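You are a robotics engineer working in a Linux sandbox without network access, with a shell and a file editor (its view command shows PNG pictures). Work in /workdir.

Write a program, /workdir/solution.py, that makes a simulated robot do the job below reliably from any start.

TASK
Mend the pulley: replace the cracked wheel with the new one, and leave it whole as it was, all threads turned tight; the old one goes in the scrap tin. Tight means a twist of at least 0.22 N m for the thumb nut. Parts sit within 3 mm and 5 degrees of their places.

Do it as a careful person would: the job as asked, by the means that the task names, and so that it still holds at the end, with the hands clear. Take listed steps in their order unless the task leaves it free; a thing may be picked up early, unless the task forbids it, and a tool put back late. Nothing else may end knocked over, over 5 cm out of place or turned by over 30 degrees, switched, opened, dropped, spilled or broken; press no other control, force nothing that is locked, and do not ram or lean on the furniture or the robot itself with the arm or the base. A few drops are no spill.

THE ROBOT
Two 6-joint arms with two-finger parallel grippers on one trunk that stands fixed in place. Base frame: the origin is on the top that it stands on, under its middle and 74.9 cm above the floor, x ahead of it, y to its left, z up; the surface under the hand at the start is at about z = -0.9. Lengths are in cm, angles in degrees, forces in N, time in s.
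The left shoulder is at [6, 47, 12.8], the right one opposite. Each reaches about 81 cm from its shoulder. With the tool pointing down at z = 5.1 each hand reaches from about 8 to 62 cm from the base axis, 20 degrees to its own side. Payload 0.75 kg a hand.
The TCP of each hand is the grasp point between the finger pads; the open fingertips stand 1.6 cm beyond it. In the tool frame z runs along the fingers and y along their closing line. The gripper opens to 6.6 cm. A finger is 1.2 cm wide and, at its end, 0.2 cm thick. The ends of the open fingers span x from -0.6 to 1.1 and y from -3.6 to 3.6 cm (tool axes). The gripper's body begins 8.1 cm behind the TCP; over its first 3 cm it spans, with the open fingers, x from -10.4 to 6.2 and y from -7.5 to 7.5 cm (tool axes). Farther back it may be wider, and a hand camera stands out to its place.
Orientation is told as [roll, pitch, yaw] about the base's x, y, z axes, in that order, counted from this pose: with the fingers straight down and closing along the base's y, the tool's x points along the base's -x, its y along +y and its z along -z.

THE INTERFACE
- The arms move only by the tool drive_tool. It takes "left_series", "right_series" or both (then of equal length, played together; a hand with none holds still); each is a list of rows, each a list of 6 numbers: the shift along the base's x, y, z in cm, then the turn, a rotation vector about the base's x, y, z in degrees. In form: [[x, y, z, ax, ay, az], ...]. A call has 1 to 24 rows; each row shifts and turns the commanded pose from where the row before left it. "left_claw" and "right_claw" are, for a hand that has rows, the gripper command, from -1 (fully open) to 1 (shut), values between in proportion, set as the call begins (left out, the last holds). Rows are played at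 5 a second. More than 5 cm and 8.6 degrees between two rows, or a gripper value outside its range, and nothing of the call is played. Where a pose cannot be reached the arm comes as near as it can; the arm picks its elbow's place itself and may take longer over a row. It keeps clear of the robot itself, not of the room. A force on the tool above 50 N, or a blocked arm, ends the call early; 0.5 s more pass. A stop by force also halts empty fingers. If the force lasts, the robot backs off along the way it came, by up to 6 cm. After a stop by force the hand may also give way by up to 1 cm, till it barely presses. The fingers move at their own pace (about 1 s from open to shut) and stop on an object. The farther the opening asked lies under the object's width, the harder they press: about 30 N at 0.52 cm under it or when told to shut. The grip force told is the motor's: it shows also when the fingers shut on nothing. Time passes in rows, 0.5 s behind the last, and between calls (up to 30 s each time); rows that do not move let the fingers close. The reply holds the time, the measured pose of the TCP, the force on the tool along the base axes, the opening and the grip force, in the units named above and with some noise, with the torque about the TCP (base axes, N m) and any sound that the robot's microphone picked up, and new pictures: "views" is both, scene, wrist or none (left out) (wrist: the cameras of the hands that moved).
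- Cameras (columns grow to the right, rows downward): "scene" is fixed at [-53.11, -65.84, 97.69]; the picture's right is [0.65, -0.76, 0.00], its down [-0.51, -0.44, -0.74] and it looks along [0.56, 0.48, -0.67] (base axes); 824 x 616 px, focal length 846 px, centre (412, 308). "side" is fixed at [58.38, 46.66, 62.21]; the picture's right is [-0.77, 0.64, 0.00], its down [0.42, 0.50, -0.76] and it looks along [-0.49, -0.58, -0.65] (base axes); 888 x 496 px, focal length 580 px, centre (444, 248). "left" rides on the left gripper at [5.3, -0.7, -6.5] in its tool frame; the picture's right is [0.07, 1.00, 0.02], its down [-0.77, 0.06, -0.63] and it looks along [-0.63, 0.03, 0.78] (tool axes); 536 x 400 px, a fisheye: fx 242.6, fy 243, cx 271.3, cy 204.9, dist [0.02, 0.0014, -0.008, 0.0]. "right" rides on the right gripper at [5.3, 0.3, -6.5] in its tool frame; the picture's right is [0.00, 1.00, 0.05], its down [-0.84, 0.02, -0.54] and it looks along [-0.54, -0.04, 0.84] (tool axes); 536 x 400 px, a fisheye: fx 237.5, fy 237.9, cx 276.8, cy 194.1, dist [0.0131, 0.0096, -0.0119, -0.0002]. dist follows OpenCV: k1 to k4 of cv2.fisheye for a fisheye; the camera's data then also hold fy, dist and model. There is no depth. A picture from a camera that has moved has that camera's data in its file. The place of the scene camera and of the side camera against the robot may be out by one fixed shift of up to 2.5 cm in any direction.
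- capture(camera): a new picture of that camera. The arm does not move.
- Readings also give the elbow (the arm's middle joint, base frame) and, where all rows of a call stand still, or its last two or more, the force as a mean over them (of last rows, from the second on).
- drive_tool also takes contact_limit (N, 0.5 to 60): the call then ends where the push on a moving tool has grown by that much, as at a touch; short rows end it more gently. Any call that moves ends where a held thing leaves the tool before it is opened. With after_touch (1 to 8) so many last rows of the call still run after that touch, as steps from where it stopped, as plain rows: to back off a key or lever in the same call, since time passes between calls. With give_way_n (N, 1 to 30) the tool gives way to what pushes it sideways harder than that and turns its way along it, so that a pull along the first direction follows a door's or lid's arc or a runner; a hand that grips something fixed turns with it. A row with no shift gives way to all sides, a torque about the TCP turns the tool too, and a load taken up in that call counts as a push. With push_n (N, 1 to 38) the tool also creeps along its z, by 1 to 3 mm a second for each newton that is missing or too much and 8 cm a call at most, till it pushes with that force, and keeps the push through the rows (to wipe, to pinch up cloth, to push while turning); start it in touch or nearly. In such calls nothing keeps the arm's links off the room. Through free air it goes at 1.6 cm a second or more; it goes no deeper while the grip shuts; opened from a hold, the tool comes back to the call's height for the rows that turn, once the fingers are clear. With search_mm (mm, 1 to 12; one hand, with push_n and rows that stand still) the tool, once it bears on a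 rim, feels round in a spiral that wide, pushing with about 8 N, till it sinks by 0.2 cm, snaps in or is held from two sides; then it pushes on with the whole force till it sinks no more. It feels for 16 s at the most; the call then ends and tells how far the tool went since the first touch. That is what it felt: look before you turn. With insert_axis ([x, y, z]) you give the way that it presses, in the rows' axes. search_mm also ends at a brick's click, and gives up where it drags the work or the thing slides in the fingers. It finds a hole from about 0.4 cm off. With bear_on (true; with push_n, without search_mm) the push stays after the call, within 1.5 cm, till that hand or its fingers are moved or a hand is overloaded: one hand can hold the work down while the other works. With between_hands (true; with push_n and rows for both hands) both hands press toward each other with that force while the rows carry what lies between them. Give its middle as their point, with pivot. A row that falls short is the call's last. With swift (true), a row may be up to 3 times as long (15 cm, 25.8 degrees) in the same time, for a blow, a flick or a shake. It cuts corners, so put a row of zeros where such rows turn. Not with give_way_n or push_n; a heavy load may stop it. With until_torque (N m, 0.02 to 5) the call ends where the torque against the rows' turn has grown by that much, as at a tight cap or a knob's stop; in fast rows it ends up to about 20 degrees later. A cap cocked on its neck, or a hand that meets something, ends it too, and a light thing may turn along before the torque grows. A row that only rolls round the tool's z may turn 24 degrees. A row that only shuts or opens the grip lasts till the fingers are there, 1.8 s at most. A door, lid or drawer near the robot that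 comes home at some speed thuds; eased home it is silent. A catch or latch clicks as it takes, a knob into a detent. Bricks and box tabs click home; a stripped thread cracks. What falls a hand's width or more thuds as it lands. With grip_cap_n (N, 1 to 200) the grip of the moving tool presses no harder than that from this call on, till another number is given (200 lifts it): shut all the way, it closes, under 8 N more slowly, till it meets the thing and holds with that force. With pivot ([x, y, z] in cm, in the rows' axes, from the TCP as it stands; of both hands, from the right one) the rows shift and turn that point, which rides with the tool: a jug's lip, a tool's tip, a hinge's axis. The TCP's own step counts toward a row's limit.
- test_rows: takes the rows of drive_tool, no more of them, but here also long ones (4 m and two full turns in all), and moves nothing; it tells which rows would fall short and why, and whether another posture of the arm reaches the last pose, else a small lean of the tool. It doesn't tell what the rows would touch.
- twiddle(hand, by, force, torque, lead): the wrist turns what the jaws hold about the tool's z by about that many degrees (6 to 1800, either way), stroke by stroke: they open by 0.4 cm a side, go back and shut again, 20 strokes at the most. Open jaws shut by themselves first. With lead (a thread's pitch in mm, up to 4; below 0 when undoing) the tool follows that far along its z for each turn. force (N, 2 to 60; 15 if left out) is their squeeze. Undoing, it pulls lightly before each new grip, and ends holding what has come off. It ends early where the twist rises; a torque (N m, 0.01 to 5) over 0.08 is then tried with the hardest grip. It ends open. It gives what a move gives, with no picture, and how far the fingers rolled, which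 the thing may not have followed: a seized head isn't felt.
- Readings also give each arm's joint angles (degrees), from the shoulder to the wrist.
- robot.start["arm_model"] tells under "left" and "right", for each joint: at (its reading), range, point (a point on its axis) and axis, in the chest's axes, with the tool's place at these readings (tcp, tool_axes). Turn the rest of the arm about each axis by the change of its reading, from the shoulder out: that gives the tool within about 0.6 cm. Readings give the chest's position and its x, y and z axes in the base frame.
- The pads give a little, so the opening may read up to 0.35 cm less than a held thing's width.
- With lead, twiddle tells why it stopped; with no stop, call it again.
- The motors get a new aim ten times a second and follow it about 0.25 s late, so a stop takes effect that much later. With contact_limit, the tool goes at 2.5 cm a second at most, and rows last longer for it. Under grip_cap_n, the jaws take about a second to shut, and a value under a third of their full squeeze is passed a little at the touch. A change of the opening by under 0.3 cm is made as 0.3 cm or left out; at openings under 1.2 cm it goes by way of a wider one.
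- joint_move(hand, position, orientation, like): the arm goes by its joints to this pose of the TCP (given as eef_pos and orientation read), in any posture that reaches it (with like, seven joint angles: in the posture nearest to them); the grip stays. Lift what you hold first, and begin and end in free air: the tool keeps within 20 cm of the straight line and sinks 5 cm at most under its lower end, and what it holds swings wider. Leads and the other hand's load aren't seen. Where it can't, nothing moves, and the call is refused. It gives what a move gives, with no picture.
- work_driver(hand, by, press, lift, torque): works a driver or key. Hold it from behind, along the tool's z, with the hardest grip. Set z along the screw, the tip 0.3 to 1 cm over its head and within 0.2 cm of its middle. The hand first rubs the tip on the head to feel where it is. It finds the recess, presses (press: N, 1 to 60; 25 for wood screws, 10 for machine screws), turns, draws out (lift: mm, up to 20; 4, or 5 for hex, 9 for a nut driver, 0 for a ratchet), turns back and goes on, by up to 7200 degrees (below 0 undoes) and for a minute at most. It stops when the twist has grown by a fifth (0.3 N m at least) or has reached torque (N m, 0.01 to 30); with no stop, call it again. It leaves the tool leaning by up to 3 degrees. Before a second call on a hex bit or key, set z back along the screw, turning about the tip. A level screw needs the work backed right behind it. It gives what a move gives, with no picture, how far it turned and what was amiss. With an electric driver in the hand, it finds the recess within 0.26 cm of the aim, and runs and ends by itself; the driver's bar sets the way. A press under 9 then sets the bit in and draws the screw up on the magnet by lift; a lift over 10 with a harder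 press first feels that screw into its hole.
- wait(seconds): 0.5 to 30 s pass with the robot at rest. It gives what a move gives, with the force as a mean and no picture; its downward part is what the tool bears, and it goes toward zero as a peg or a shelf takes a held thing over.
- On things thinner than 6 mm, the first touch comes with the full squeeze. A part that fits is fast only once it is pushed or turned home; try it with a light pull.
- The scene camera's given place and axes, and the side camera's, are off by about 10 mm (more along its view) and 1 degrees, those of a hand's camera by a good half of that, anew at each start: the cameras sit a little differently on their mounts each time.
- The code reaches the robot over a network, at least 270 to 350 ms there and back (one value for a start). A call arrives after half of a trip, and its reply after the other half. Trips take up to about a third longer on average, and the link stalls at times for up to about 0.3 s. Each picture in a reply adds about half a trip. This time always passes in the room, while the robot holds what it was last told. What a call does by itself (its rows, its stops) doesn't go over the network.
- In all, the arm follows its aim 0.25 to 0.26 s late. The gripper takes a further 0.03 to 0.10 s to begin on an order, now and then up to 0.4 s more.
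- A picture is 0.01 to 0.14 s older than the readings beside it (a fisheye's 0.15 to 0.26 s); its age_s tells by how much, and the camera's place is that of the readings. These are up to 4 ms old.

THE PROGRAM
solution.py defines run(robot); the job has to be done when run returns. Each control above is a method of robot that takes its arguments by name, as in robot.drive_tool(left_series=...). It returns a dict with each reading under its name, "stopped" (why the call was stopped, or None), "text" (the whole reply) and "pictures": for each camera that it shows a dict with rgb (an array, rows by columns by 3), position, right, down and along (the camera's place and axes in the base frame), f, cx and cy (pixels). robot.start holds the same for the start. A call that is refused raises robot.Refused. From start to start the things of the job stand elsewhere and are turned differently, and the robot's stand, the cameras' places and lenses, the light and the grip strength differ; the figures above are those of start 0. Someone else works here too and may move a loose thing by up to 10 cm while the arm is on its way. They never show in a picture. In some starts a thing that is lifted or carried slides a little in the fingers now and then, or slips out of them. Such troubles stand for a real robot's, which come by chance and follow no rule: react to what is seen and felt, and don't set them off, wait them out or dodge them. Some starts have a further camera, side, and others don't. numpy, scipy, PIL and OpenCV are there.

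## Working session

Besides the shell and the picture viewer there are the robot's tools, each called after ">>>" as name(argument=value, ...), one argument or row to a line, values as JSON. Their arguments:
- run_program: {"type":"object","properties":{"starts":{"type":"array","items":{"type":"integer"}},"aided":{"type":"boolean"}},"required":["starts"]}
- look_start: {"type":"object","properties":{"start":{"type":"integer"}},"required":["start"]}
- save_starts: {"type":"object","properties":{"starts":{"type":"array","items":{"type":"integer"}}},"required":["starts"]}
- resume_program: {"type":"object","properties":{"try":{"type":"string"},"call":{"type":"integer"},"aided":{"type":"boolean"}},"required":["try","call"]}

Start 0 reads:
time: 0.0
left_eef_pos: [28.64, 2.18, 23.21]
left_orientation: [1.2, 0.6, -0.4]
left_force: [-0.2, 0.3, -1.2]
left_wrist_torque: [0.03, -0.02, -0.01]
left_gripper_width: 6.6
left_gripper_force: 0.1
left_joint angles: [63.2, 35.2, 0.0, 36.7, 0.1, 109.4, 62.7]
left_elbow: [16.01, 27.21, 33.89]
right_eef_pos: [32.23, -31.01, 28.34]
right_orientation: [-0.6, 0.9, 0.1]
right_force: [0.0, 0.0, 0.1]
right_wrist_torque: [0.02, 0.06, 0.01]
right_gripper_width: 6.6
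right_gripper_force: 0.1
right_joint angles: [31.3, -8.5, 0.0, 89.0, 0.0, 100.6, 31.2]
right_elbow: [7.3, -46.21, 43.41]
chest position: [0.01, 0.0, 12.8]
chest axes: [[1.0, 0.0003, 0.0], [-0.0003, 1.0, 0.0], [0.0, 0.0, 1.0]]
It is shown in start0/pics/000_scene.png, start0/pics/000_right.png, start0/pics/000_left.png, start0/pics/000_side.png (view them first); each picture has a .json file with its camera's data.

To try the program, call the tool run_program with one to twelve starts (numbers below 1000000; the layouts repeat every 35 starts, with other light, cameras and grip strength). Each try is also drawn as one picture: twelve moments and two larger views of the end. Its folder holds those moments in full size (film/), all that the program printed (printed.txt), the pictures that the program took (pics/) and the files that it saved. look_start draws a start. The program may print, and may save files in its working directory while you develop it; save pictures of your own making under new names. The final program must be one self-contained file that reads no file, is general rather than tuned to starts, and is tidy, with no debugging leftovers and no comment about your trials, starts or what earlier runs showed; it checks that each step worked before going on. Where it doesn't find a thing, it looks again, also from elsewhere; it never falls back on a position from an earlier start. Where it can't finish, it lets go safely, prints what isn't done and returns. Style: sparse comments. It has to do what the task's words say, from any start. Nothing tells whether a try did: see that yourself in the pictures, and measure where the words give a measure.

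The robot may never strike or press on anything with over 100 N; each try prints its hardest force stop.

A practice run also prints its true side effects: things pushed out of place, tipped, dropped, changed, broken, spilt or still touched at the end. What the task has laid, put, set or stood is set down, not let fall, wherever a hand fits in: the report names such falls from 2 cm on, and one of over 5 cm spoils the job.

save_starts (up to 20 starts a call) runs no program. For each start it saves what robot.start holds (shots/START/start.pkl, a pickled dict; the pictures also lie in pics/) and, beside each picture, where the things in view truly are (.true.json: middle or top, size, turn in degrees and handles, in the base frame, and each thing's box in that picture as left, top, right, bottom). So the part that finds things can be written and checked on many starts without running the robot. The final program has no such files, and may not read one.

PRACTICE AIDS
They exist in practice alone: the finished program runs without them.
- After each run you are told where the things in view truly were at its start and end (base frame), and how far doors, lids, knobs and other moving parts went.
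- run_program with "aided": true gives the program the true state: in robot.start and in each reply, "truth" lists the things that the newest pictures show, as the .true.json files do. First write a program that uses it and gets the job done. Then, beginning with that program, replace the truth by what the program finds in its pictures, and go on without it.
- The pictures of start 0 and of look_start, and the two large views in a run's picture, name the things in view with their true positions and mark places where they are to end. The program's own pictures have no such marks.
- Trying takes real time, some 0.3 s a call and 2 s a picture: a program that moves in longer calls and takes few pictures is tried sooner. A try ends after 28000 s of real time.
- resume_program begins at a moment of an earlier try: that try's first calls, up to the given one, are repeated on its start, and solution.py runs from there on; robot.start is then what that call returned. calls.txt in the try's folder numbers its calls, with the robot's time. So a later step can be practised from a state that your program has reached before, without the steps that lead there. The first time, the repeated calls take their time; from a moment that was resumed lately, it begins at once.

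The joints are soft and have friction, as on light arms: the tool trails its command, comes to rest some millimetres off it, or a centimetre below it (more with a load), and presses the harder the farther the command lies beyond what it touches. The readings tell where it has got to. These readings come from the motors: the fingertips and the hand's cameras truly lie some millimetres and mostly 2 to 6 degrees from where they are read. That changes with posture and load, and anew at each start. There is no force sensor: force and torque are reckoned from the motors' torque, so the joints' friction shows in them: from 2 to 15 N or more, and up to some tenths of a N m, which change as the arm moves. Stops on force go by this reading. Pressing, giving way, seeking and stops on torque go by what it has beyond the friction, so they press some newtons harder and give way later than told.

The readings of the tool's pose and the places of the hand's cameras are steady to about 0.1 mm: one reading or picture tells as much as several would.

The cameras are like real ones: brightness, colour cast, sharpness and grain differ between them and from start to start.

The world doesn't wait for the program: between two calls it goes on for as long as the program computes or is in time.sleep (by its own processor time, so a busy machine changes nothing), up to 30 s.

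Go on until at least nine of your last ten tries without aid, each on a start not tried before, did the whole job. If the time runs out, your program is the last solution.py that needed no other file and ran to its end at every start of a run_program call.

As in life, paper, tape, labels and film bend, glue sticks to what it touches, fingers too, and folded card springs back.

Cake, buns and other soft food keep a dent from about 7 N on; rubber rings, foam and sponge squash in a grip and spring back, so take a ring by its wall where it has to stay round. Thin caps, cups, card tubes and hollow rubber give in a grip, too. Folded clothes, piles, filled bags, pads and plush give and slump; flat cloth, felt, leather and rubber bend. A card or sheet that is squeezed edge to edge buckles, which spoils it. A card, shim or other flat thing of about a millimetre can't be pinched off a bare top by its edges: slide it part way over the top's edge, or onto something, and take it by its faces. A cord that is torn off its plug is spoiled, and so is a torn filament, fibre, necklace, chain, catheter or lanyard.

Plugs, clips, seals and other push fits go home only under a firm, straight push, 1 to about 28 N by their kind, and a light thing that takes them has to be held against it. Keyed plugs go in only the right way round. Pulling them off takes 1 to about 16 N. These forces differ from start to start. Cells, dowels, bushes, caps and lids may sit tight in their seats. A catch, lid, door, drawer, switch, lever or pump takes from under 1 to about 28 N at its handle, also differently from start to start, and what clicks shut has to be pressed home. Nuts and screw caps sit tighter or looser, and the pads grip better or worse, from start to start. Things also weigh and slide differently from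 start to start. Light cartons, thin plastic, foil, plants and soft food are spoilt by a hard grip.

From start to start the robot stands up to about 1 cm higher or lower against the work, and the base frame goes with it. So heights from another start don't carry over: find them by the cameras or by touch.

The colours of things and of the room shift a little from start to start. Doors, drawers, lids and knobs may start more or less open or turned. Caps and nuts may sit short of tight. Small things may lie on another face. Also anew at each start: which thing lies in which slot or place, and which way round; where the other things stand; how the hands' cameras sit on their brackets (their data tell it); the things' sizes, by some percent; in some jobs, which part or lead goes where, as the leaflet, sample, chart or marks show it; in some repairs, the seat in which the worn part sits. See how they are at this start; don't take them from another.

```bash
cd /workdir; ls -laR . | head -50; cat start0/pics/*.json; nproc; free -g; python3 -c "import cv2, scipy, numpy; print(cv2.__version__, scipy.__version__, numpy.__version__)"
```

```text
.:
total 16
drwxr-xr-x  4 agent agent 4096 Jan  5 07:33 .
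drwxr-xr-x 22 root  root  4096 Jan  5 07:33 ..
drwxr-xr-x  2 agent agent 4096 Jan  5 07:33 pics
drwxr-xr-x  3 agent agent 4096 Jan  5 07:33 start0

./pics:
total 8
drwxr-xr-x 2 agent agent 4096 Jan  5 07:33 .
drwxr-xr-x 4 agent agent 4096 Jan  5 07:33 ..

./start0:
total 12
drwxr-xr-x 3 agent agent 4096 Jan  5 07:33 .
drwxr-xr-x 4 agent agent 4096 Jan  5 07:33 ..
drwxr-xr-x 2 agent agent 4096 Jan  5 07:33 pics

./start0/pics:
total 2104
drwxr-xr-x 2 agent agent   4096 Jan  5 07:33 .
drwxr-xr-x 3 agent agent   4096 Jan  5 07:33 ..
-rw-r--r-- 1 agent agent    261 Jan  1  1970 000_left.json
-rw-r--r-- 1 agent agent 297300 Jan  1  1970 000_left.png
-rw-r--r-- 1 agent agent    273 Jan  1  1970 000_right.json
-rw-r--r-- 1 agent agent 304573 Jan  1  1970 000_right.png
-rw-r--r-- 1 agent agent    195 Jan  1  1970 000_scene.json
-rw-r--r-- 1 agent agent 728872 Jan  1  1970 000_scene.png
-rw-r--r-- 1 agent agent    193 Jan  1  1970 000_side.json
-rw-r--r-- 1 agent agent 793965 Jan  1  1970 000_side.png
{"position": [23.47, 1.4, 29.86], "right": [-0.0631, 0.998, 0.0066], "down": [0.7817, 0.0452, 0.6221], "along": [0.6205, 0.0445, -0.783], "f": 242.6, "cx": 271.3, "cy": 204.9, "fy": 243.0, "dist": [0.02, 0.0014, -0.008, 0.0], "model": "fisheye", "age_s": 0.163}{"position": [26.96, -30.68, 34.9], "right": [0.0001, 0.9982, -0.0606], "down": [0.8504, 0.0319, 0.5252], "along": [0.5261, -0.0516, -0.8488], "f": 237.5, "cx": 276.8, "cy": 194.1, "fy": 237.9, "dist": [0.0131, 0.0096, -0.0119, -0.0002], "model": "fisheye", "age_s": 0.216}{"position": [-53.11, -65.84, 97.69], "right": [0.6523, -0.7579, 0.0], "down": [-0.51, -0.4389, -0.7398], "along": [0.5607, 0.4826, -0.6729], "f": 846.2, "cx": 412.0, "cy": 308.0, "age_s": 0.025}{"position": [58.38, 46.66, 62.21], "right": [-0.7656, 0.6433, 0.0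], "down": [0.421, 0.501, -0.7562], "along": [-0.4864, -0.5789, -0.6544], "f": 579.8, "cx": 444.0, "cy": 248.0, "age_s": 0.035}2
               total        used        free      shared  buff/cache   available
Mem:               3           0           3           0           0           3
Swap:              0           0           0
4.12.0 1.16.1 2.3.5
```

View /workdir/start0/pics/000_scene.png

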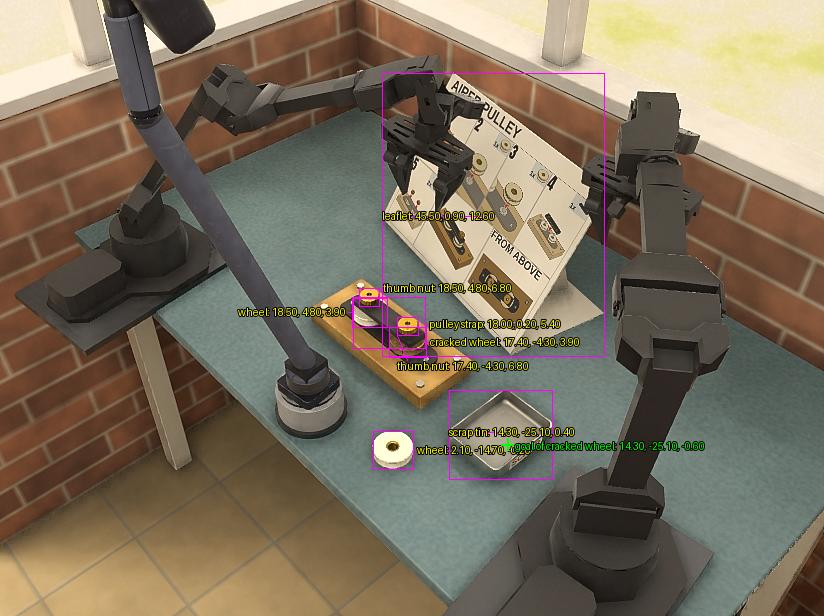

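View /workdir/start0/pics/000_right.png

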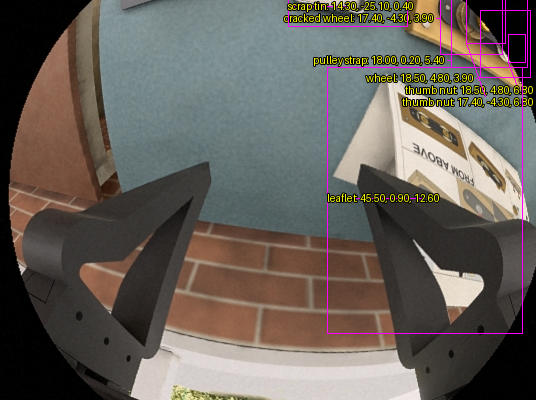

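View /workdir/start0/pics/000_left.png

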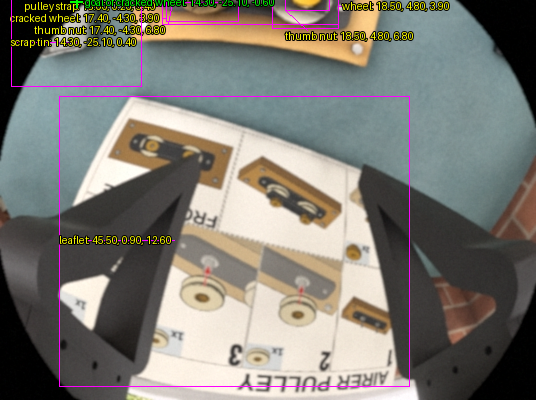

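View /workdir/start0/pics/000_side.png

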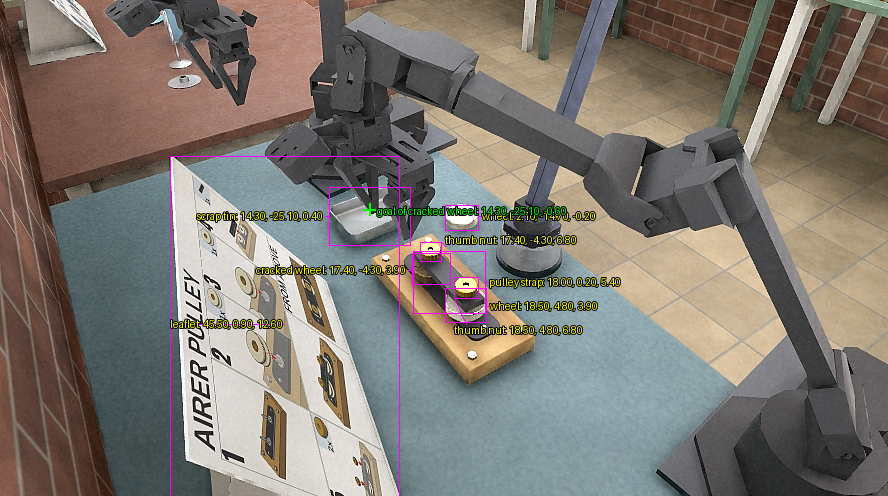

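>>> save_starts(
  starts=[0,1,2,3,4,5,6,7,8,9,10,11,12,13,14,15,16,17,18,19],
)

```text
shots/0: start.pkl, pics/000_scene.true.json, pics/000_right.true.json, pics/000_left.true.json, pics/000_side.true.json
shots/1: start.pkl, pics/000_scene.true.json, pics/000_right.true.json, pics/000_left.true.json, pics/000_side.true.json
shots/2: start.pkl, pics/000_scene.true.json, pics/000_right.true.json, pics/000_left.true.json, pics/000_side.true.json
shots/3: start.pkl, pics/000_scene.true.json, pics/000_right.true.json, pics/000_left.true.json, pics/000_side.true.json
shots/4: start.pkl, pics/000_scene.true.json, pics/000_right.true.json, pics/000_left.true.json, pics/000_side.true.json
shots/5: start.pkl, pics/000_scene.true.json, pics/000_right.true.json, pics/000_left.true.json, pics/000_side.true.json
shots/6: start.pkl, pics/000_scene.true.json, pics/000_right.true.json, pics/000_left.true.json, pics/000_side.true.json
shots/7: start.pkl, pics/000_scene.true.json, pics/000_right.true.json, pics/000_left.true.json, pics/000_side.true.json
shots/8: start.pkl, pics/000_scene.true.json, pics/000_right.true.json, pics/000_left.true.json, pics/000_side.true.json
shots/9: start.pkl, pics/000_scene.true.json, pics/000_right.true.json, pics/000_left.true.json, pics/000_side.true.json
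shots/10: start.pkl, pics/000_scene.true.json, pics/000_right.true.json, pics/000_left.true.json, pics/000_side.true.json
shots/11: start.pkl, pics/000_scene.true.json, pics/000_right.true.json, pics/000_left.true.json, pics/000_side.true.json
shots/12: start.pkl, pics/000_scene.true.json, pics/000_right.true.json, pics/000_left.true.json, pics/000_side.true.json
shots/13: start.pkl, pics/000_scene.true.json, pics/000_right.true.json, pics/000_left.true.json, pics/000_side.true.json
shots/14: start.pkl, pics/000_scene.true.json, pics/000_right.true.json, pics/000_left.true.json, pics/000_side.true.json
shots/15: start.pkl, pics/000_scene.true.json, pics/000_right.true.json, pics/000_left.true.json, pics/000_side.true.json
shots/16: start.pkl, pics/000_scene.true.json, pics/000_right.true.json, pics/000_left.true.json, pics/000_side.true.json
shots/17: start.pkl, pics/000_scene.true.json, pics/000_right.true.json, pics/000_left.true.json, pics/000_side.true.json
shots/18: start.pkl, pics/000_scene.true.json, pics/000_right.true.json, pics/000_left.true.json, pics/000_side.true.json
shots/19: start.pkl, pics/000_scene.true.json, pics/000_right.true.json, pics/000_left.true.json, pics/000_side.true.json
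```

```bash
cd /workdir; ls -R shots/0; cat shots/0/pics/*scene*.true.json; python3 -c "
import pickle
s=pickle.load(open('shots/0/start.pkl','rb'))
for k,v in s.items():
    if k=='pictures':
        for c,p in v.items(): print(c,{a:b for a,b in p.items() if a!='rgb'})
    else: print(k,repr(v))
"
```

```text
shots/0:
pics
start.pkl

shots/0/pics:
000_left.json
000_left.png
000_left.true.json
000_right.json
000_right.png
000_right.true.json
000_scene.json
000_scene.png
000_scene.true.json
000_side.json
000_side.png
000_side.true.json
{"time_s": 0.0, "things": [{"name": "wheel", "centre": [18.5, 4.8, 3.9], "size": [5.8, 5.8, 1.6], "yaw": -97.0, "tilt": 0, "foot_top_z": [3.1, 4.7], "box": [352, 298, 387, 327]}, {"name": "wheel", "centre": [2.1, -14.7, -0.2], "size": [5.8, 5.8, 1.6], "yaw": -59.0, "tilt": 0, "foot_top_z": [-0.9, 0.6], "box": [373, 431, 413, 469]}, {"name": "pulley strap", "centre": [18.0, 0.2, 5.4], "size": [13.7, 3.3, 1.0], "yaw": -97.0, "tilt": 0, "foot_top_z": [4.9, 5.9], "box": [353, 297, 425, 348]}, {"name": "thumb nut", "centre": [18.5, 4.8, 6.8], "size": [3.1, 3.1, 1.7], "yaw": -97.0, "tilt": 0, "foot_top_z": [5.9, 7.6], "box": [359, 288, 379, 306]}, {"name": "thumb nut", "centre": [17.4, -4.3, 6.8], "size": [3.1, 3.1, 1.7], "yaw": -97.0, "tilt": 0, "foot_top_z": [5.9, 7.6], "box": [397, 317, 418, 335]}, {"name": "cracked wheel", "centre": [17.4, -4.3, 3.9], "size": [5.8, 5.8, 1.6], "yaw": -97.0, "tilt": 0, "foot_top_z": [3.1, 4.7], "box": [389, 327, 426, 357]}, {"name": "scrap tin", "top": [14.3, -25.1, -0.6], "size": [12.2, 9.3], "yaw": -7.0}, {"name": "leaflet", "centre": [45.5, 0.9, 12.6], "size": [42.9, 19.7, 27.1], "yaw": -109.0, "tilt": 0, "foot_top_z": [-0.9, 26.2], "box": [382, 73, 604, 356]}, {"name": "scrap tin", "centre": [14.3, -25.1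, 0.4], "size": [12.8, 9.9, 2.7], "yaw": -7.0, "tilt": 0, "foot_top_z": [-0.9, 1.7], "box": [449, 390, 552, 479]}]}stopped None
text 'time: 0.0\nleft_eef_pos: [28.64, 2.18, 23.21]\nleft_orientation: [1.2, 0.6, -0.4]\nleft_force: [-0.2, 0.3, -1.2]\nleft_wrist_torque: [0.03, -0.02, -0.01]\nleft_gripper_width: 6.6\nleft_gripper_force: 0.1\nleft_joint angles: [63.2, 35.2, 0.0, 36.7, 0.1, 109.4, 62.7]\nleft_elbow: [16.01, 27.21, 33.89]\nright_eef_pos: [32.23, -31.01, 28.34]\nright_orientation: [-0.6, 0.9, 0.1]\nright_force: [0.0, 0.0, 0.1]\nright_wrist_torque: [0.02, 0.06, 0.01]\nright_gripper_width: 6.6\nright_gripper_force: 0.1\nright_joint angles: [31.3, -8.5, 0.0, 89.0, 0.0, 100.6, 31.2]\nright_elbow: [7.3, -46.21, 43.41]\nchest position: [0.01, 0.0, 12.8]\nchest axes: [[1.0, 0.0003, 0.0], [-0.0003, 1.0, 0.0], [0.0, 0.0, 1.0]]'
time 0.0
left_eef_pos [28.64, 2.18, 23.21]
left_orientation [1.2, 0.6, -0.4]
left_force [-0.2, 0.3, -1.2]
left_wrist_torque [0.03, -0.02, -0.01]
left_gripper_width 6.6
left_gripper_force 0.1
left_joint angles [63.2, 35.2, 0.0, 36.7, 0.1, 109.4, 62.7]
left_elbow [16.01, 27.21, 33.89]
right_eef_pos [32.23, -31.01, 28.34]
right_orientation [-0.6, 0.9, 0.1]
right_force [0.0, 0.0, 0.1]
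right_wrist_torque [0.02, 0.06, 0.01]
right_gripper_width 6.6
right_gripper_force 0.1
right_joint angles [31.3, -8.5, 0.0, 89.0, 0.0, 100.6, 31.2]
right_elbow [7.3, -46.21, 43.41]
chest position [0.01, 0.0, 12.8]
chest axes [[1.0, 0.0003, 0.0], [-0.0003, 1.0, 0.0], [0.0, 0.0, 1.0]]
scene {'position': array([-53.11, -65.84,  97.69]), 'right': array([ 0.6523, -0.7579,  0.    ]), 'down': array([-0.51  , -0.4389, -0.7398]), 'along': array([ 0.5607,  0.4826, -0.6729]), 'f': 846.2, 'cx': 412.0, 'cy': 308.0, 'age_s': 0.025}
right {'position': array([ 26.96, -30.68,  34.9 ]), 'right': array([ 1.000e-04,  9.982e-01, -6.060e-02]), 'down': array([0.8504, 0.0319, 0.5252]), 'along': array([ 0.5261, -0.0516, -0.8488]), 'f': 237.5, 'cx': 276.8, 'cy': 194.1, 'fy': 237.9, 'dist': array([ 0.0131,  0.0096, -0.0119, -0.0002]), 'model': 'fisheye', 'age_s': 0.216}
left {'position': array([23.47,  1.4 , 29.86]), 'right': array([-0.0631,  0.998 ,  0.0066]), 'down': array([0.7817, 0.0452, 0.6221]), 'along': array([ 0.6205,  0.0445, -0.783 ]), 'f': 242.6, 'cx': 271.3, 'cy': 204.9, 'fy': 243.0, 'dist': array([ 0.02  ,  0.0014, -0.008 ,  0.    ]), 'model': 'fisheye', 'age_s': 0.163}
side {'position': array([58.38, 46.66, 62.21]), 'right': array([-0.7656,  0.6433,  0.    ]), 'down': array([ 0.421 ,  0.501 , -0.7562]), 'along': array([-0.4864, -0.5789, -0.6544]), 'f': 579.8, 'cx': 444.0, 'cy': 248.0, 'age_s': 0.035}
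arm_model {'left': {'at': [63.17, 35.24, 0.01, 36.68, 0.07, 109.41, 62.7], 'range': [[-175.0, 175.0], [-104.0, 70.0], [0.0, 0.0], [2.0, 178.0], [-175.0, 175.0], [-105.0, 126.0], [-175.0, 175.0]], 'point': [[6.0, 47.0, -4.8], [6.0, 47.0, 0.0], [6.0, 47.0, 0.0], [16.01, 27.21, 21.07], [24.59, 10.25, 27.28], [28.88, 1.76, 30.38], [28.76, 1.98, 19.91]], 'axis': [[0.0, 0.0, -1.0], [0.8923, 0.4514, 0.0], [0.0, 0.0, 0.0], [0.8923, 0.4514, 0.0], [-0.4291, 0.8483, -0.3103], [0.8925, 0.451, -0.0012], [0.0115, -0.0202, 0.9997]], 'slides': [False, False, False, False, False, False, False], 'tcp': [28.66, 2.17, 10.41], 'tool_axes': [[-0.9999, 0.0076, 0.0109], [0.0079, 0.9998, 0.0201], [-0.0107, 0.0202, -0.9997]]}, 'right': {'at': [31.34, -8.46, 0.0, 88.97, 0.02, 100.63, 31.23], 'range': [[-175.0, 175.0], [-104.0, 70.0], [0.0, 0.0], [2.0, 178.0], [-175.0, 175.0], [-105.0, 126.0], [-175.0, 175.0]], 'point': [[6.0, -47.0, -4.8], [6.0, -47.0, 0.0], [6.0, -47.0, 0.0], [7.26, -46.23, 30.55], [24.11, -35.97, 33.85], [32.53, -30.84, 35.5], [32.35, -30.95, 25.03]], 'axis': [[0.0, 0.0, 1.0], [-0.5202, 0.8541, 0.0], [0.0, 0.0, 0.0], [-0.5202, 0.8541, 0.0], [0.8424, 0.513, 0.1648], [-0.5202, 0.854, 0.0003], [-0.0172, -0.0101, -0.9998]], 'slides': [False, False, False, False, False, False, False], 'tcp': [32.2, -31.04, 15.53], 'tool_axes': [[-0.9999, -0.0011, 0.0164], [-0.0013, 0.9999, -0.0101], [-0.0164, -0.0101, -0.9998]]}}
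```

>>> save_starts(
  starts=[20,21,22,23,24,25,26,27,28,29,30,31,32,33,34,35,36,37,38,39],
)

```text
shots/20: start.pkl, pics/000_scene.true.json, pics/000_right.true.json, pics/000_left.true.json, pics/000_side.true.json
shots/21: start.pkl, pics/000_scene.true.json, pics/000_right.true.json, pics/000_left.true.json, pics/000_side.true.json
shots/22: start.pkl, pics/000_scene.true.json, pics/000_right.true.json, pics/000_left.true.json, pics/000_side.true.json
shots/23: start.pkl, pics/000_scene.true.json, pics/000_right.true.json, pics/000_left.true.json, pics/000_side.true.json
shots/24: start.pkl, pics/000_scene.true.json, pics/000_right.true.json, pics/000_left.true.json, pics/000_side.true.json
shots/25: start.pkl, pics/000_scene.true.json, pics/000_right.true.json, pics/000_left.true.json, pics/000_side.true.json
shots/26: start.pkl, pics/000_scene.true.json, pics/000_right.true.json, pics/000_left.true.json, pics/000_side.true.json
shots/27: start.pkl, pics/000_scene.true.json, pics/000_right.true.json, pics/000_left.true.json, pics/000_side.true.json
shots/28: start.pkl, pics/000_scene.true.json, pics/000_right.true.json, pics/000_left.true.json, pics/000_side.true.json
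shots/29: start.pkl, pics/000_scene.true.json, pics/000_right.true.json, pics/000_left.true.json, pics/000_side.true.json
shots/30: start.pkl, pics/000_scene.true.json, pics/000_right.true.json, pics/000_left.true.json, pics/000_side.true.json
shots/31: start.pkl, pics/000_scene.true.json, pics/000_right.true.json, pics/000_left.true.json, pics/000_side.true.json
shots/32: start.pkl, pics/000_scene.true.json, pics/000_right.true.json, pics/000_left.true.json, pics/000_side.true.json
shots/33: start.pkl, pics/000_scene.true.json, pics/000_right.true.json, pics/000_left.true.json, pics/000_side.true.json
shots/34: start.pkl, pics/000_scene.true.json, pics/000_right.true.json, pics/000_left.true.json, pics/000_side.true.json
shots/35: start.pkl, pics/000_scene.true.json, pics/000_right.true.json, pics/000_left.true.json, pics/000_side.true.json
shots/36: start.pkl, pics/000_scene.true.json, pics/000_right.true.json, pics/000_left.true.json, pics/000_side.true.json
shots/37: start.pkl, pics/000_scene.true.json, pics/000_right.true.json, pics/000_left.true.json, pics/000_side.true.json
shots/38: start.pkl, pics/000_scene.true.json, pics/000_right.true.json, pics/000_left.true.json, pics/000_side.true.json
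shots/39: start.pkl, pics/000_scene.true.json, pics/000_right.true.json, pics/000_left.true.json, pics/000_side.true.json
```

```bash
cd /workdir; mkdir -p dev; cat > dev/summ.py <<'E'
import json,pickle,sys
for i in range(40):
    s=pickle.load(open(f'shots/{i}/start.pkl','rb'))
    t=json.load(open(f'shots/{i}/pics/000_scene.true.json'))['things']
    print(i,list(s['pictures']),s['left_eef_pos'],s['right_eef_pos'],s['pictures']['scene']['position'],s['pictures']['scene']['rgb'].shape,s['pictures']['scene']['f'],s['pictures']['left']['rgb'].shape,s['pictures']['left']['f'], s['arm_model']['left']['point'][0])
    print('    ',' | '.join(f"{x['name']} {x['centre']} {x['size']} {x['yaw']:.0f}" for x in t if 'centre' in x and x['name']!='thumb nut' and not (x['name']=='wheel' and x['centre'][2]>2)))
E
python3 dev/summ.py
```

```text
0 ['scene', 'right', 'left', 'side'] [28.64, 2.18, 23.21] [32.23, -31.01, 28.34] [-53.11 -65.84  97.69] (616, 824, 3) 846.2 (400, 536, 3) 242.6 [6.0, 47.0, -4.8]
     wheel [2.1, -14.7, -0.2] [5.8, 5.8, 1.6] -59 | pulley strap [18.0, 0.2, 5.4] [13.7, 3.3, 1.0] -97 | cracked wheel [17.4, -4.3, 3.9] [5.8, 5.8, 1.6] -97 | leaflet [45.5, 0.9, 12.6] [42.9, 19.7, 27.1] -109 | scrap tin [14.3, -25.1, 0.4] [12.8, 9.9, 2.7] -7
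1 ['scene', 'right', 'left', 'side'] [34.05, 9.11, 23.45] [29.8, -19.07, 27.91] [-21.54 -45.5   84.46] (616, 824, 3) 846.2 (400, 536, 3) 267.5 [6.0, 47.0, -4.8]
     wheel [10.5, -11.8, 0.4] [5.2, 5.2, 1.4] -64 | pulley strap [17.0, 4.1, 5.4] [12.3, 3.0, 0.9] -90 | cracked wheel [17.0, 0.0, 4.1] [5.2, 5.2, 1.4] -90 | leaflet [48.3, 10.4, 12.8] [41.3, 18.9, 26.1] -99 | scrap tin [32.5, -26.3, 1.1] [12.5, 10.0, 2.7] -66
2 ['scene', 'right', 'left', 'side'] [27.2, 9.67, 28.82] [32.08, -14.49, 23.77] [-67.56  51.42  83.61] (616, 824, 3) 846.2 (400, 536, 3) 244.6 [6.0, 47.0, -4.8]
     wheel [5.5, -14.9, 0.2] [6.0, 6.0, 1.6] 8 | pulley strap [15.1, 7.3, 5.9] [14.1, 3.4, 1.1] -84 | cracked wheel [15.6, 2.6, 4.4] [6.0, 6.0, 1.6] -84 | leaflet [40.6, 0.8, 11.7] [39.0, 17.9, 24.7] -78 | scrap tin [21.1, -17.2, 0.8] [12.9, 10.0, 2.8] -115
3 ['scene', 'right', 'left', 'side'] [28.52, 30.77, 35.3] [34.86, -4.01, 23.4] [-30.23 -52.49  61.67] (616, 824, 3) 846.2 (400, 536, 3) 244.3 [6.0, 47.0, -4.8]
     wheel [28.9, -4.0, 0.3] [5.5, 5.5, 1.5] -78 | pulley strap [15.3, 13.0, 5.5] [12.9, 3.1, 1.0] -83 | cracked wheel [14.8, 17.3, 4.1] [5.5, 5.5, 1.5] -83 | scrap tin [31.8, -17.1, 0.9] [12.0, 9.4, 2.6] -110 | leaflet [39.5, 23.6, 12.8] [42.0, 19.3, 26.5] -90
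4 ['scene', 'right', 'left', 'side'] [33.81, 10.14, 23.49] [29.47, -19.54, 29.3] [-62.32 -57.1   97.96] (616, 824, 3) 846.2 (400, 536, 3) 234.0 [6.0, 47.0, -4.8]
     wheel [8.5, -13.1, 0.5] [5.2, 5.2, 1.4] -122 | pulley strap [16.5, 4.0, 5.4] [12.2, 3.0, 0.9] -88 | cracked wheel [16.4, 8.1, 4.1] [5.2, 5.2, 1.4] -88 | leaflet [39.0, 17.0, 13.2] [42.6, 19.5, 26.9] -102 | scrap tin [32.5, -24.1, 1.1] [12.9, 9.8, 2.7] -85
5 ['scene', 'right', 'left', 'side'] [29.02, 20.35, 26.74] [28.65, -1.35, 23.13] [-19.46  53.46  63.84] (616, 824, 3) 830.9 (400, 536, 3) 253.0 [6.0, 47.0, -4.8]
     wheel [8.4, -12.5, -0.2] [5.8, 5.8, 1.6] -92 | pulley strap [13.4, 10.2, 5.4] [13.7, 3.3, 1.0] -85 | cracked wheel [13.0, 14.8, 3.9] [5.8, 5.8, 1.6] -85 | leaflet [42.6, 5.6, 13.1] [44.5, 20.4, 28.1] -80 | scrap tin [19.8, -15.2, 0.3] [12.0, 9.7, 2.6] -75
6 ['scene', 'right', 'left', 'side'] [34.28, 8.39, 23.83] [31.85, -15.17, 23.91] [-31.15 -37.9   78.99] (616, 824, 3) 846.2 (400, 536, 3) 248.5 [6.0, 47.0, -4.8]
     wheel [3.8, -14.3, 0.7] [5.4, 5.4, 1.4] -138 | pulley strap [17.7, 3.2, 5.8] [12.7, 3.1, 1.0] -94 | cracked wheel [18.0, 7.4, 4.4] [5.4, 5.4, 1.4] -94 | leaflet [49.3, -8.2, 13.0] [41.3, 18.9, 26.1] -103 | scrap tin [25.0, -22.1, 1.3] [12.7, 9.9, 2.7] 102
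7 ['scene', 'right', 'left', 'side'] [26.86, 23.18, 32.25] [34.18, -8.06, 23.41] [-8.41 42.91 79.16] (616, 824, 3) 755.9 (400, 536, 3) 223.3 [6.0, 47.0, -4.8]
     wheel [18.4, -7.6, 0.2] [5.6, 5.6, 1.5] -33 | pulley strap [17.3, 13.1, 5.6] [13.2, 3.2, 1.0] -84 | cracked wheel [17.7, 8.7, 4.1] [5.6, 5.6, 1.5] -84 | scrap tin [26.7, -21.3, 0.8] [12.2, 9.7, 2.6] -55 | leaflet [44.4, 12.0, 12.2] [40.4, 18.5, 25.5] -89
8 ['scene', 'right', 'left', 'side'] [34.29, 8.27, 24.0] [30.56, -17.7, 24.11] [ 6.45 45.6  84.75] (616, 824, 3) 812.6 (400, 536, 3) 263.6 [6.0, 47.0, -4.8]
     wheel [16.1, -21.0, 0.6] [5.8, 5.8, 1.6] 107 | pulley strap [14.0, 8.3, 6.2] [13.7, 3.3, 1.0] -84 | cracked wheel [14.5, 3.7, 4.7] [5.8, 5.8, 1.6] -84 | leaflet [46.0, 2.4, 12.7] [40.9, 18.8, 25.8] -100 | scrap tin [1.6, -25.8, 1.2] [12.4, 9.5, 2.7] 90
9 ['scene', 'right', 'left', 'side'] [33.59, 24.86, 26.82] [28.48, -2.92, 23.25] [-63.29 -52.14  85.55] (616, 824, 3) 846.2 (400, 536, 3) 271.7 [6.0, 47.0, -4.8]
     wheel [11.1, -11.3, 0.2] [5.2, 5.2, 1.4] 53 | pulley strap [16.3, 11.3, 5.2] [12.3, 3.0, 0.9] -88 | cracked wheel [16.4, 7.2, 3.9] [5.2, 5.2, 1.4] -88 | leaflet [41.0, 21.6, 12.6] [41.4, 19.0, 26.1] -100 | scrap tin [28.3, -11.7, 0.9] [12.1, 9.6, 2.8] -78
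10 ['scene', 'right', 'left', 'side'] [34.17, 8.77, 24.13] [35.26, -22.4, 24.36] [-35.06  37.46  58.87] (616, 824, 3) 814.7 (400, 536, 3) 232.0 [6.0, 47.0, -4.8]
     wheel [33.0, -9.1, 0.7] [6.1, 6.1, 1.6] 52 | pulley strap [18.4, 6.3, 6.5] [14.3, 3.5, 1.1] -84 | cracked wheel [18.9, 1.6, 4.9] [6.1, 6.1, 1.6] -84 | leaflet [52.1, 7.2, 13.6] [43.4, 19.9, 27.4] -82 | scrap tin [19.0, -25.6, 1.2] [12.7, 9.9, 2.6] -115
11 ['scene', 'right', 'left', 'side'] [27.05, 23.01, 32.65] [28.56, -1.89, 23.63] [-50.44  25.33 111.7 ] (616, 824, 3) 846.2 (400, 536, 3) 242.8 [6.0, 47.0, -4.8]
     wheel [4.9, 12.2, 0.2] [6.0, 6.0, 1.6] -154 | pulley strap [18.5, 10.6, 5.9] [14.1, 3.4, 1.1] -91 | cracked wheel [18.4, 5.9, 4.4] [6.0, 6.0, 1.6] -91 | leaflet [44.6, 1.4, 12.0] [39.8, 18.3, 25.2] -70 | scrap tin [8.0, -22.2, 0.7] [12.6, 9.2, 2.7] 38
12 ['scene', 'right', 'left', 'side'] [29.73, 29.52, 31.42] [34.78, -5.02, 23.12] [-42.98  25.98  76.5 ] (616, 824, 3) 806.3 (400, 536, 3) 250.2 [6.0, 47.0, -4.8]
     wheel [2.6, 16.9, 0.1] [5.3, 5.3, 1.4] 36 | pulley strap [14.2, 9.5, 5.2] [12.6, 3.1, 1.0] -84 | cracked wheel [14.7, 5.3, 3.8] [5.3, 5.3, 1.4] -84 | leaflet [41.4, 16.5, 12.5] [41.5, 19.0, 26.2] -75 | scrap tin [24.6, -24.2, 0.7] [12.2, 9.4, 2.7] -111
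13 ['scene', 'right', 'left', 'side'] [33.73, 10.44, 23.26] [31.53, -15.75, 23.39] [-28.83 -50.35  70.66] (616, 824, 3) 748.1 (400, 536, 3) 242.1 [6.0, 47.0, -4.8]
     wheel [-0.4, -21.9, 0.0] [5.6, 5.6, 1.5] 170 | pulley strap [14.5, 7.4, 5.4] [13.1, 3.2, 1.0] -95 | cracked wheel [14.9, 11.8, 3.9] [5.6, 5.6, 1.5] -95 | leaflet [41.3, 1.9, 12.6] [42.0, 19.3, 26.5] -87 | scrap tin [12.0, -20.8, 0.7] [12.1, 9.3, 2.7] -86
14 ['scene', 'right', 'left', 'side'] [34.26, 23.94, 24.31] [34.87, -4.74, 24.11] [-17.63  55.    70.6 ] (616, 824, 3) 837.2 (400, 536, 3) 237.3 [6.0, 47.0, -4.8]
     wheel [5.2, -12.9, 0.7] [5.8, 5.8, 1.6] -89 | pulley strap [17.8, 11.4, 6.3] [13.7, 3.3, 1.0] -91 | cracked wheel [17.9, 15.9, 4.8] [5.8, 5.8, 1.6] -91 | leaflet [48.1, 3.1, 12.8] [40.6, 18.6, 25.7] -79 | scrap tin [24.7, -13.3, 1.3] [12.7, 9.5, 2.8] -94
15 ['scene', 'right', 'left', 'side'] [39.65, 46.96, 30.57] [34.11, -37.92, 31.11] [-57.08 -42.67  68.22] (616, 824, 3) 846.2 (400, 536, 3) 263.0 [6.0, 47.0, -4.8]
     wheel [3.1, -14.9, 0.0] [5.8, 5.8, 1.6] -90 | pulley strap [15.0, -0.9, 5.5] [13.7, 3.3, 1.0] -85 | cracked wheel [14.6, 3.7, 4.0] [5.8, 5.8, 1.6] -85 | scrap tin [14.8, -28.4, 0.5] [12.9, 9.5, 2.6] 34 | leaflet [41.4, -0.8, 11.7] [39.5, 18.1, 25.0] -107
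16 ['scene', 'right', 'left', 'side'] [39.35, 46.94, 20.19] [26.53, -32.47, 35.56] [ -3.67 -45.98  91.25] (616, 824, 3) 646.9 (400, 536, 3) 253.5 [6.0, 47.0, -4.8]
     wheel [4.8, -9.6, -0.3] [5.4, 5.4, 1.4] 133 | pulley strap [18.0, -5.9, 4.9] [12.6, 3.1, 1.0] -89 | cracked wheel [18.1, -10.1, 3.5] [5.4, 5.4, 1.4] -89 | scrap tin [16.9, -25.6, 0.3] [12.2, 9.3, 2.6] -74 | leaflet [45.1, 5.1, 11.6] [39.9, 18.3, 25.2] -78
17 ['scene', 'right', 'left', 'side'] [28.68, 2.02, 22.97] [27.66, -22.12, 29.49] [-12.51 -48.49  85.88] (616, 824, 3) 846.2 (400, 536, 3) 242.1 [6.0, 47.0, -4.8]
     wheel [1.9, -10.7, -0.2] [5.5, 5.5, 1.5] -164 | pulley strap [16.9, 0.0, 5.1] [12.9, 3.1, 1.0] -93 | cracked wheel [17.2, 4.3, 3.7] [5.5, 5.5, 1.5] -93 | leaflet [45.8, 6.9, 12.0] [40.9, 18.8, 25.8] -86 | scrap tin [19.3, -26.7, 0.4] [12.0, 9.4, 2.7] -108
18 ['scene', 'right', 'left', 'side'] [33.75, 10.31, 23.66] [35.35, -22.13, 23.81] [-17.89  33.    80.35] (616, 824, 3) 846.2 (400, 536, 3) 228.7 [6.0, 47.0, -4.8]
     wheel [7.5, -15.5, 0.5] [5.5, 5.5, 1.5] 169 | pulley strap [17.8, 3.3, 5.7] [12.8, 3.1, 1.0] -89 | cracked wheel [17.8, -1.0, 4.2] [5.5, 5.5, 1.5] -89 | leaflet [45.2, -7.9, 13.4] [43.3, 19.8, 27.3] -93 | scrap tin [21.3, -16.0, 1.1] [12.8, 9.8, 2.7] 89
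19 ['scene', 'right', 'left', 'side'] [34.81, 5.64, 23.14] [30.94, -16.92, 23.4] [-37.1  -44.3   73.85] (616, 824, 3) 846.2 (400, 536, 3) 247.6 [6.0, 47.0, -4.8]
     wheel [4.6, -18.8, -0.1] [5.7, 5.7, 1.5] 44 | pulley strap [18.0, 3.4, 5.3] [13.4, 3.2, 1.0] -84 | cracked wheel [17.6, 7.8, 3.9] [5.7, 5.7, 1.5] -84 | leaflet [42.4, 13.2, 12.8] [43.3, 19.8, 27.3] -99 | scrap tin [18.6, -20.2, 0.5] [12.7, 9.3, 2.6] 171
20 ['scene', 'right', 'left', 'side'] [28.72, 0.11, 22.87] [33.82, -35.44, 27.14] [-24.84 -55.57  75.25] (616, 824, 3) 646.3 (400, 536, 3) 251.9 [6.0, 47.0, -4.8]
     wheel [24.0, -7.0, -0.1] [5.2, 5.2, 1.4] -55 | pulley strap [10.4, -10.3, 4.9] [12.3, 3.0, 0.9] 84 | cracked wheel [10.0, -14.3, 3.5] [5.2, 5.2, 1.4] 84 | scrap tin [13.3, 19.2, 0.6] [12.3, 9.2, 2.7] -7
21 ['scene', 'right', 'left', 'side'] [30.44, 28.8, 31.95] [39.41, -47.02, 20.16] [-34.17  31.06  88.28] (616, 824, 3) 828.3 (400, 536, 3) 238.0 [6.0, 47.0, -4.8]
     wheel [0.2, 13.4, 0.3] [5.3, 5.3, 1.4] 123 | pulley strap [13.5, 8.4, 5.4] [12.5, 3.0, 0.9] -88 | cracked wheel [13.7, 4.2, 4.0] [5.3, 5.3, 1.4] -88 | leaflet [42.9, 6.1, 13.8] [44.9, 20.6, 28.4] -79 | scrap tin [17.8, -15.2, 1.0] [12.4, 9.4, 2.7] -112
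22 ['scene', 'right', 'left', 'side'] [27.72, 8.21, 28.21] [34.91, -22.97, 23.96] [-40.36 -50.73  70.11] (616, 824, 3) 823.4 (400, 536, 3) 239.8 [6.0, 47.0, -4.8]
     wheel [1.1, -23.4, 0.5] [5.6, 5.6, 1.5] -113 | pulley strap [17.6, 3.7, 5.9] [13.1, 3.2, 1.0] -90 | cracked wheel [17.6, 8.1, 4.4] [5.6, 5.6, 1.5] -90 | scrap tin [27.4, -20.8, 1.2] [13.0, 10.0, 2.7] -107 | leaflet [47.1, 14.8, 12.2] [39.2, 18.0, 24.8] -98
23 ['scene', 'right', 'left', 'side'] [30.02, 46.94, 32.37] [29.68, -29.53, 33.28] [52.4  64.17 80.36] (616, 824, 3) 796.3 (400, 536, 3) 235.1 [6.0, 47.0, -4.8]
     wheel [31.4, -7.2, 0.3] [5.5, 5.5, 1.5] -148 | pulley strap [15.8, -10.4, 5.5] [13.0, 3.1, 1.0] 94 | cracked wheel [16.1, -14.7, 4.1] [5.5, 5.5, 1.5] 94 | scrap tin [21.6, 17.3, 0.8] [12.8, 9.9, 2.6] 165
24 ['scene', 'right', 'left', 'side'] [29.55, 33.57, 35.39] [28.65, -0.85, 23.22] [ 63.75 -55.32 106.52] (616, 824, 3) 846.2 (400, 536, 3) 245.9 [6.0, 47.0, -4.8]
     wheel [32.9, 26.4, -0.2] [6.0, 6.0, 1.6] -118 | pulley strap [15.1, -2.9, 5.6] [14.1, 3.4, 1.1] 84 | cracked wheel [14.6, -7.6, 4.0] [6.0, 6.0, 1.6] 84 | scrap tin [8.4, 31.3, 0.4] [12.1, 9.8, 2.7] -173
25 ['scene', 'right', 'left', 'side'] [28.24, 42.88, 27.89] [39.43, -46.96, 20.14] [-57.62  39.05  72.71] (616, 824, 3) 846.2 (400, 536, 3) 225.1 [6.0, 47.0, -4.8]
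     wheel [2.1, 14.1, 0.5] [6.0, 6.0, 1.6] -106 | pulley strap [15.0, 10.7, 6.3] [14.2, 3.4, 1.1] -85 | cracked wheel [15.5, 6.0, 4.7] [6.0, 6.0, 1.6] -85
26 ['scene', 'right', 'left', 'side'] [31.29, 16.43, 23.8] [28.23, -5.42, 27.57] [-35.85  13.86  82.91] (616, 824, 3) 709.1 (400, 536, 3) 233.4 [6.0, 47.0, -4.8]
     wheel [0.5, 10.9, 0.6] [5.3, 5.3, 1.4] 23 | pulley strap [17.1, 5.2, 5.6] [12.5, 3.0, 0.9] -86 | cracked wheel [16.8, 9.4, 4.3] [5.3, 5.3, 1.4] -86 | leaflet [41.1, 9.3, 13.3] [42.4, 19.4, 26.8] -73 | scrap tin [5.7, -28.8, 1.2] [12.8, 9.9, 2.7] 170
27 ['scene', 'right', 'left', 'side'] [28.67, 2.57, 24.04] [30.78, -28.38, 31.11] [-19.09 -53.77  74.56] (616, 824, 3) 846.2 (400, 536, 3) 255.9 [6.0, 47.0, -4.8]
     wheel [5.1, -10.7, 0.6] [6.0, 6.0, 1.6] -108 | pulley strap [14.5, -0.6, 6.3] [14.2, 3.4, 1.1] -87 | cracked wheel [14.2, 4.1, 4.8] [6.0, 6.0, 1.6] -87 | leaflet [41.2, -6.8, 14.0] [45.1, 20.7, 28.5] -83 | scrap tin [17.1, -21.1, 1.1] [12.6, 9.3, 2.7] -84
28 ['scene', 'right', 'left', 'side'] [28.74, 20.68, 28.17] [28.31, -4.69, 26.12] [-2.55 49.25 83.64] (616, 824, 3) 684.2 (400, 536, 3) 255.7 [6.0, 47.0, -4.8]
     wheel [17.7, 16.3, 0.6] [5.2, 5.2, 1.4] -28 | pulley strap [13.9, -4.7, 5.6] [12.2, 3.0, 0.9] 96 | cracked wheel [13.4, -0.6, 4.2] [5.2, 5.2, 1.4] 96 | scrap tin [0.8, 22.7, 1.2] [12.9, 9.2, 2.6] 149
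29 ['scene', 'right', 'left', 'side'] [29.8, 19.11, 27.14] [28.4, -4.36, 27.22] [-24.67 -53.64  70.67] (616, 824, 3) 846.2 (400, 536, 3) 242.0 [6.0, 47.0, -4.8]
     wheel [3.5, -9.1, -0.2] [6.0, 6.0, 1.6] -1 | pulley strap [17.3, 10.5, 5.5] [14.1, 3.4, 1.1] -93 | cracked wheel [17.5, 15.2, 4.0] [6.0, 6.0, 1.6] -93 | leaflet [44.2, 3.5, 11.5] [39.5, 18.1, 25.0] -96 | scrap tin [21.4, -23.3, 0.4] [12.2, 9.9, 2.8] -96
30 ['scene', 'right', 'left', 'side'] [30.61, 17.65, 24.03] [33.8, -9.59, 23.88] [-18.07  43.87  76.98] (616, 824, 3) 846.2 (400, 536, 3) 246.6 [6.0, 47.0, -4.8]
     wheel [15.5, -15.4, 0.6] [5.6, 5.6, 1.5] -51 | pulley strap [16.2, 7.7, 6.0] [13.2, 3.2, 1.0] -95 | cracked wheel [16.6, 12.1, 4.5] [5.6, 5.6, 1.5] -95 | leaflet [38.5, 10.5, 12.2] [38.9, 17.8, 24.6] -82 | scrap tin [27.1, -22.5, 1.2] [12.3, 9.6, 2.7] -102
31 ['scene', 'right', 'left', 'side'] [27.98, 7.0, 23.89] [27.34, -22.46, 30.06] [-27.32 -62.84  60.4 ] (616, 824, 3) 738.2 (400, 536, 3) 256.3 [6.0, 47.0, -4.8]
     wheel [6.0, -8.4, 0.4] [5.9, 5.9, 1.6] -8 | pulley strap [17.2, 2.5, 6.1] [13.9, 3.4, 1.1] -93 | cracked wheel [17.4, 7.2, 4.5] [5.9, 5.9, 1.6] -93 | leaflet [38.8, 3.3, 12.3] [40.2, 18.4, 25.4] -75 | scrap tin [1.8, -21.4, 1.0] [12.3, 9.8, 2.8] -165
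32 ['scene', 'right', 'left', 'side'] [33.66, 24.91, 26.72] [34.84, -4.58, 24.05] [-13.09  51.86  72.64] (616, 824, 3) 825.0 (400, 536, 3) 243.1 [6.0, 47.0, -4.8]
     wheel [12.4, -9.4, 0.8] [6.0, 6.0, 1.6] 153 | pulley strap [15.6, 9.5, 6.6] [14.2, 3.4, 1.1] -89 | cracked wheel [15.7, 4.7, 5.0] [6.0, 6.0, 1.6] -89 | leaflet [45.2, 8.1, 12.9] [40.8, 18.7, 25.7] -88 | scrap tin [26.1, -11.4, 1.4] [12.9, 9.9, 2.7] -93
33 ['scene', 'right', 'left', 'side'] [32.51, 13.71, 23.48] [32.35, -13.96, 23.53] [-22.37  39.08  86.87] (616, 824, 3) 723.0 (400, 536, 3) 243.1 [6.0, 47.0, -4.8]
     wheel [30.6, 7.0, 0.3] [5.4, 5.4, 1.4] -133 | pulley strap [17.3, -6.6, 5.4] [12.7, 3.1, 1.0] 94 | cracked wheel [17.6, -10.8, 4.0] [5.4, 5.4, 1.4] 94 | scrap tin [16.7, 27.8, 0.9] [12.3, 9.6, 2.8] 134
34 ['scene', 'right', 'left', 'side'] [30.86, 28.31, 32.6] [39.44, -46.98, 20.2] [-41.43 -40.12  89.9 ] (616, 824, 3) 798.5 (400, 536, 3) 237.7 [6.0, 47.0, -4.8]
     wheel [0.7, -20.1, -0.1] [5.9, 5.9, 1.6] 163 | pulley strap [14.5, 11.0, 5.6] [14.0, 3.4, 1.1] -84 | cracked wheel [14.0, 15.6, 4.1] [5.9, 5.9, 1.6] -84 | leaflet [42.8, 10.0, 12.0] [40.8, 18.7, 25.8] -103
35 ['scene', 'right', 'left', 'side'] [39.57, 46.93, 25.61] [32.49, -30.92, 26.25] [-30.54 -37.18  81.23] (616, 824, 3) 735.7 (400, 536, 3) 251.3 [6.0, 47.0, -4.8]
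     wheel [2.1, -14.7, -0.2] [5.8, 5.8, 1.6] -59 | pulley strap [18.0, 0.2, 5.4] [13.7, 3.3, 1.0] -97 | cracked wheel [17.4, -4.3, 3.9] [5.8, 5.8, 1.6] -97 | scrap tin [14.3, -25.1, 0.4] [12.8, 9.9, 2.7] -7 | leaflet [45.5, 0.9, 12.6] [42.9, 19.7, 27.1] -109
36 ['scene', 'right', 'left', 'side'] [28.32, 5.18, 26.16] [33.71, -24.71, 25.84] [-21.47  51.38  73.86] (616, 824, 3) 798.5 (400, 536, 3) 256.0 [6.0, 47.0, -4.8]
     wheel [10.5, -11.8, 0.4] [5.2, 5.2, 1.4] -64 | pulley strap [17.0, 4.1, 5.4] [12.3, 3.0, 0.9] -90 | cracked wheel [17.0, 0.0, 4.1] [5.2, 5.2, 1.4] -90 | scrap tin [32.5, -26.3, 1.1] [12.5, 10.0, 2.7] -66 | leaflet [48.3, 10.4, 12.8] [41.3, 18.9, 26.1] -99
37 ['scene', 'right', 'left', 'side'] [33.19, 11.84, 23.76] [30.43, -17.88, 23.83] [-25.92 -55.67  64.07] (616, 824, 3) 840.2 (400, 536, 3) 260.9 [6.0, 47.0, -4.8]
     wheel [5.5, -14.9, 0.2] [6.0, 6.0, 1.6] 8 | pulley strap [15.1, 7.3, 5.9] [14.1, 3.4, 1.1] -84 | cracked wheel [15.6, 2.6, 4.4] [6.0, 6.0, 1.6] -84 | leaflet [40.6, 0.8, 11.7] [39.0, 17.9, 24.7] -78 | scrap tin [21.1, -17.2, 0.8] [12.9, 10.0, 2.8] -115
38 ['scene', 'right', 'left', 'side'] [28.45, 21.22, 30.73] [28.69, -0.43, 23.42] [-27.61  47.07  78.76] (616, 824, 3) 846.2 (400, 536, 3) 233.5 [6.0, 47.0, -4.8]
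     wheel [28.9, -4.0, 0.3] [5.5, 5.5, 1.5] -78 | pulley strap [15.3, 13.0, 5.5] [12.9, 3.1, 1.0] -83 | cracked wheel [14.8, 17.3, 4.1] [5.5, 5.5, 1.5] -83 | leaflet [39.5, 23.6, 12.8] [42.0, 19.3, 26.5] -90 | scrap tin [31.8, -17.1, 0.9] [12.0, 9.4, 2.6] -110
39 ['scene', 'right', 'left', 'side'] [33.71, 10.42, 23.52] [30.25, -18.21, 23.64] [-49.74 -58.05 107.28] (616, 824, 3) 846.2 (400, 536, 3) 244.5 [6.0, 47.0, -4.8]
     wheel [8.5, -13.1, 0.5] [5.2, 5.2, 1.4] -122 | pulley strap [16.5, 4.0, 5.4] [12.2, 3.0, 0.9] -88 | cracked wheel [16.4, 8.1, 4.1] [5.2, 5.2, 1.4] -88 | leaflet [39.0, 17.0, 13.2] [42.6, 19.5, 26.9] -102 | scrap tin [32.5, -24.1, 1.1] [12.9, 9.8, 2.7] -85
```

```bash
cd /workdir; cat > dev/mont.py <<'E'
import sys,cv2,numpy as np
def mont(files,out,cols,scale=1.0,labels=None):
    ims=[]
    for i,f in enumerate(files):
        im=cv2.imread(f) if isinstance(f,str) else f.copy()
        im=cv2.resize(im,None,fx=scale,fy=scale,interpolation=cv2.INTER_AREA if scale<1 else cv2.INTER_CUBIC)
        if labels: cv2.putText(im,str(labels[i]),(5,20),0,0.6,(0,0,255),2)
        ims.append(im)
    h=max(i.shape[0] for i in ims);w=max(i.shape[1] for i in ims)
    rows=(len(ims)+cols-1)//cols
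    M=np.zeros((rows*h,cols*w,3),np.uint8)
    for k,im in enumerate(ims): M[k//cols*h:k//cols*h+im.shape[0],k%cols*w:k%cols*w+im.shape[1]]=im
    cv2.imwrite(out,M)
if __name__=='__main__':
    mont(sys.argv[4:],sys.argv[1],int(sys.argv[2]),float(sys.argv[3]),[ '/'.join(f.replace('pics/','').split('/')[-2:]) for f in sys.argv[4:]])
E
python3 dev/mont.py pics/m1.jpg 3 0.7 $(for i in 1 2 3 5 8 11 12 13 15; do echo shots/$i/pics/000_scene.png; done)
python3 dev/mont.py pics/m2.jpg 3 0.7 $(for i in 20 23 24 25 28 33 34 31 26; do echo shots/$i/pics/000_scene.png; done)
```

```text
(no output)
```

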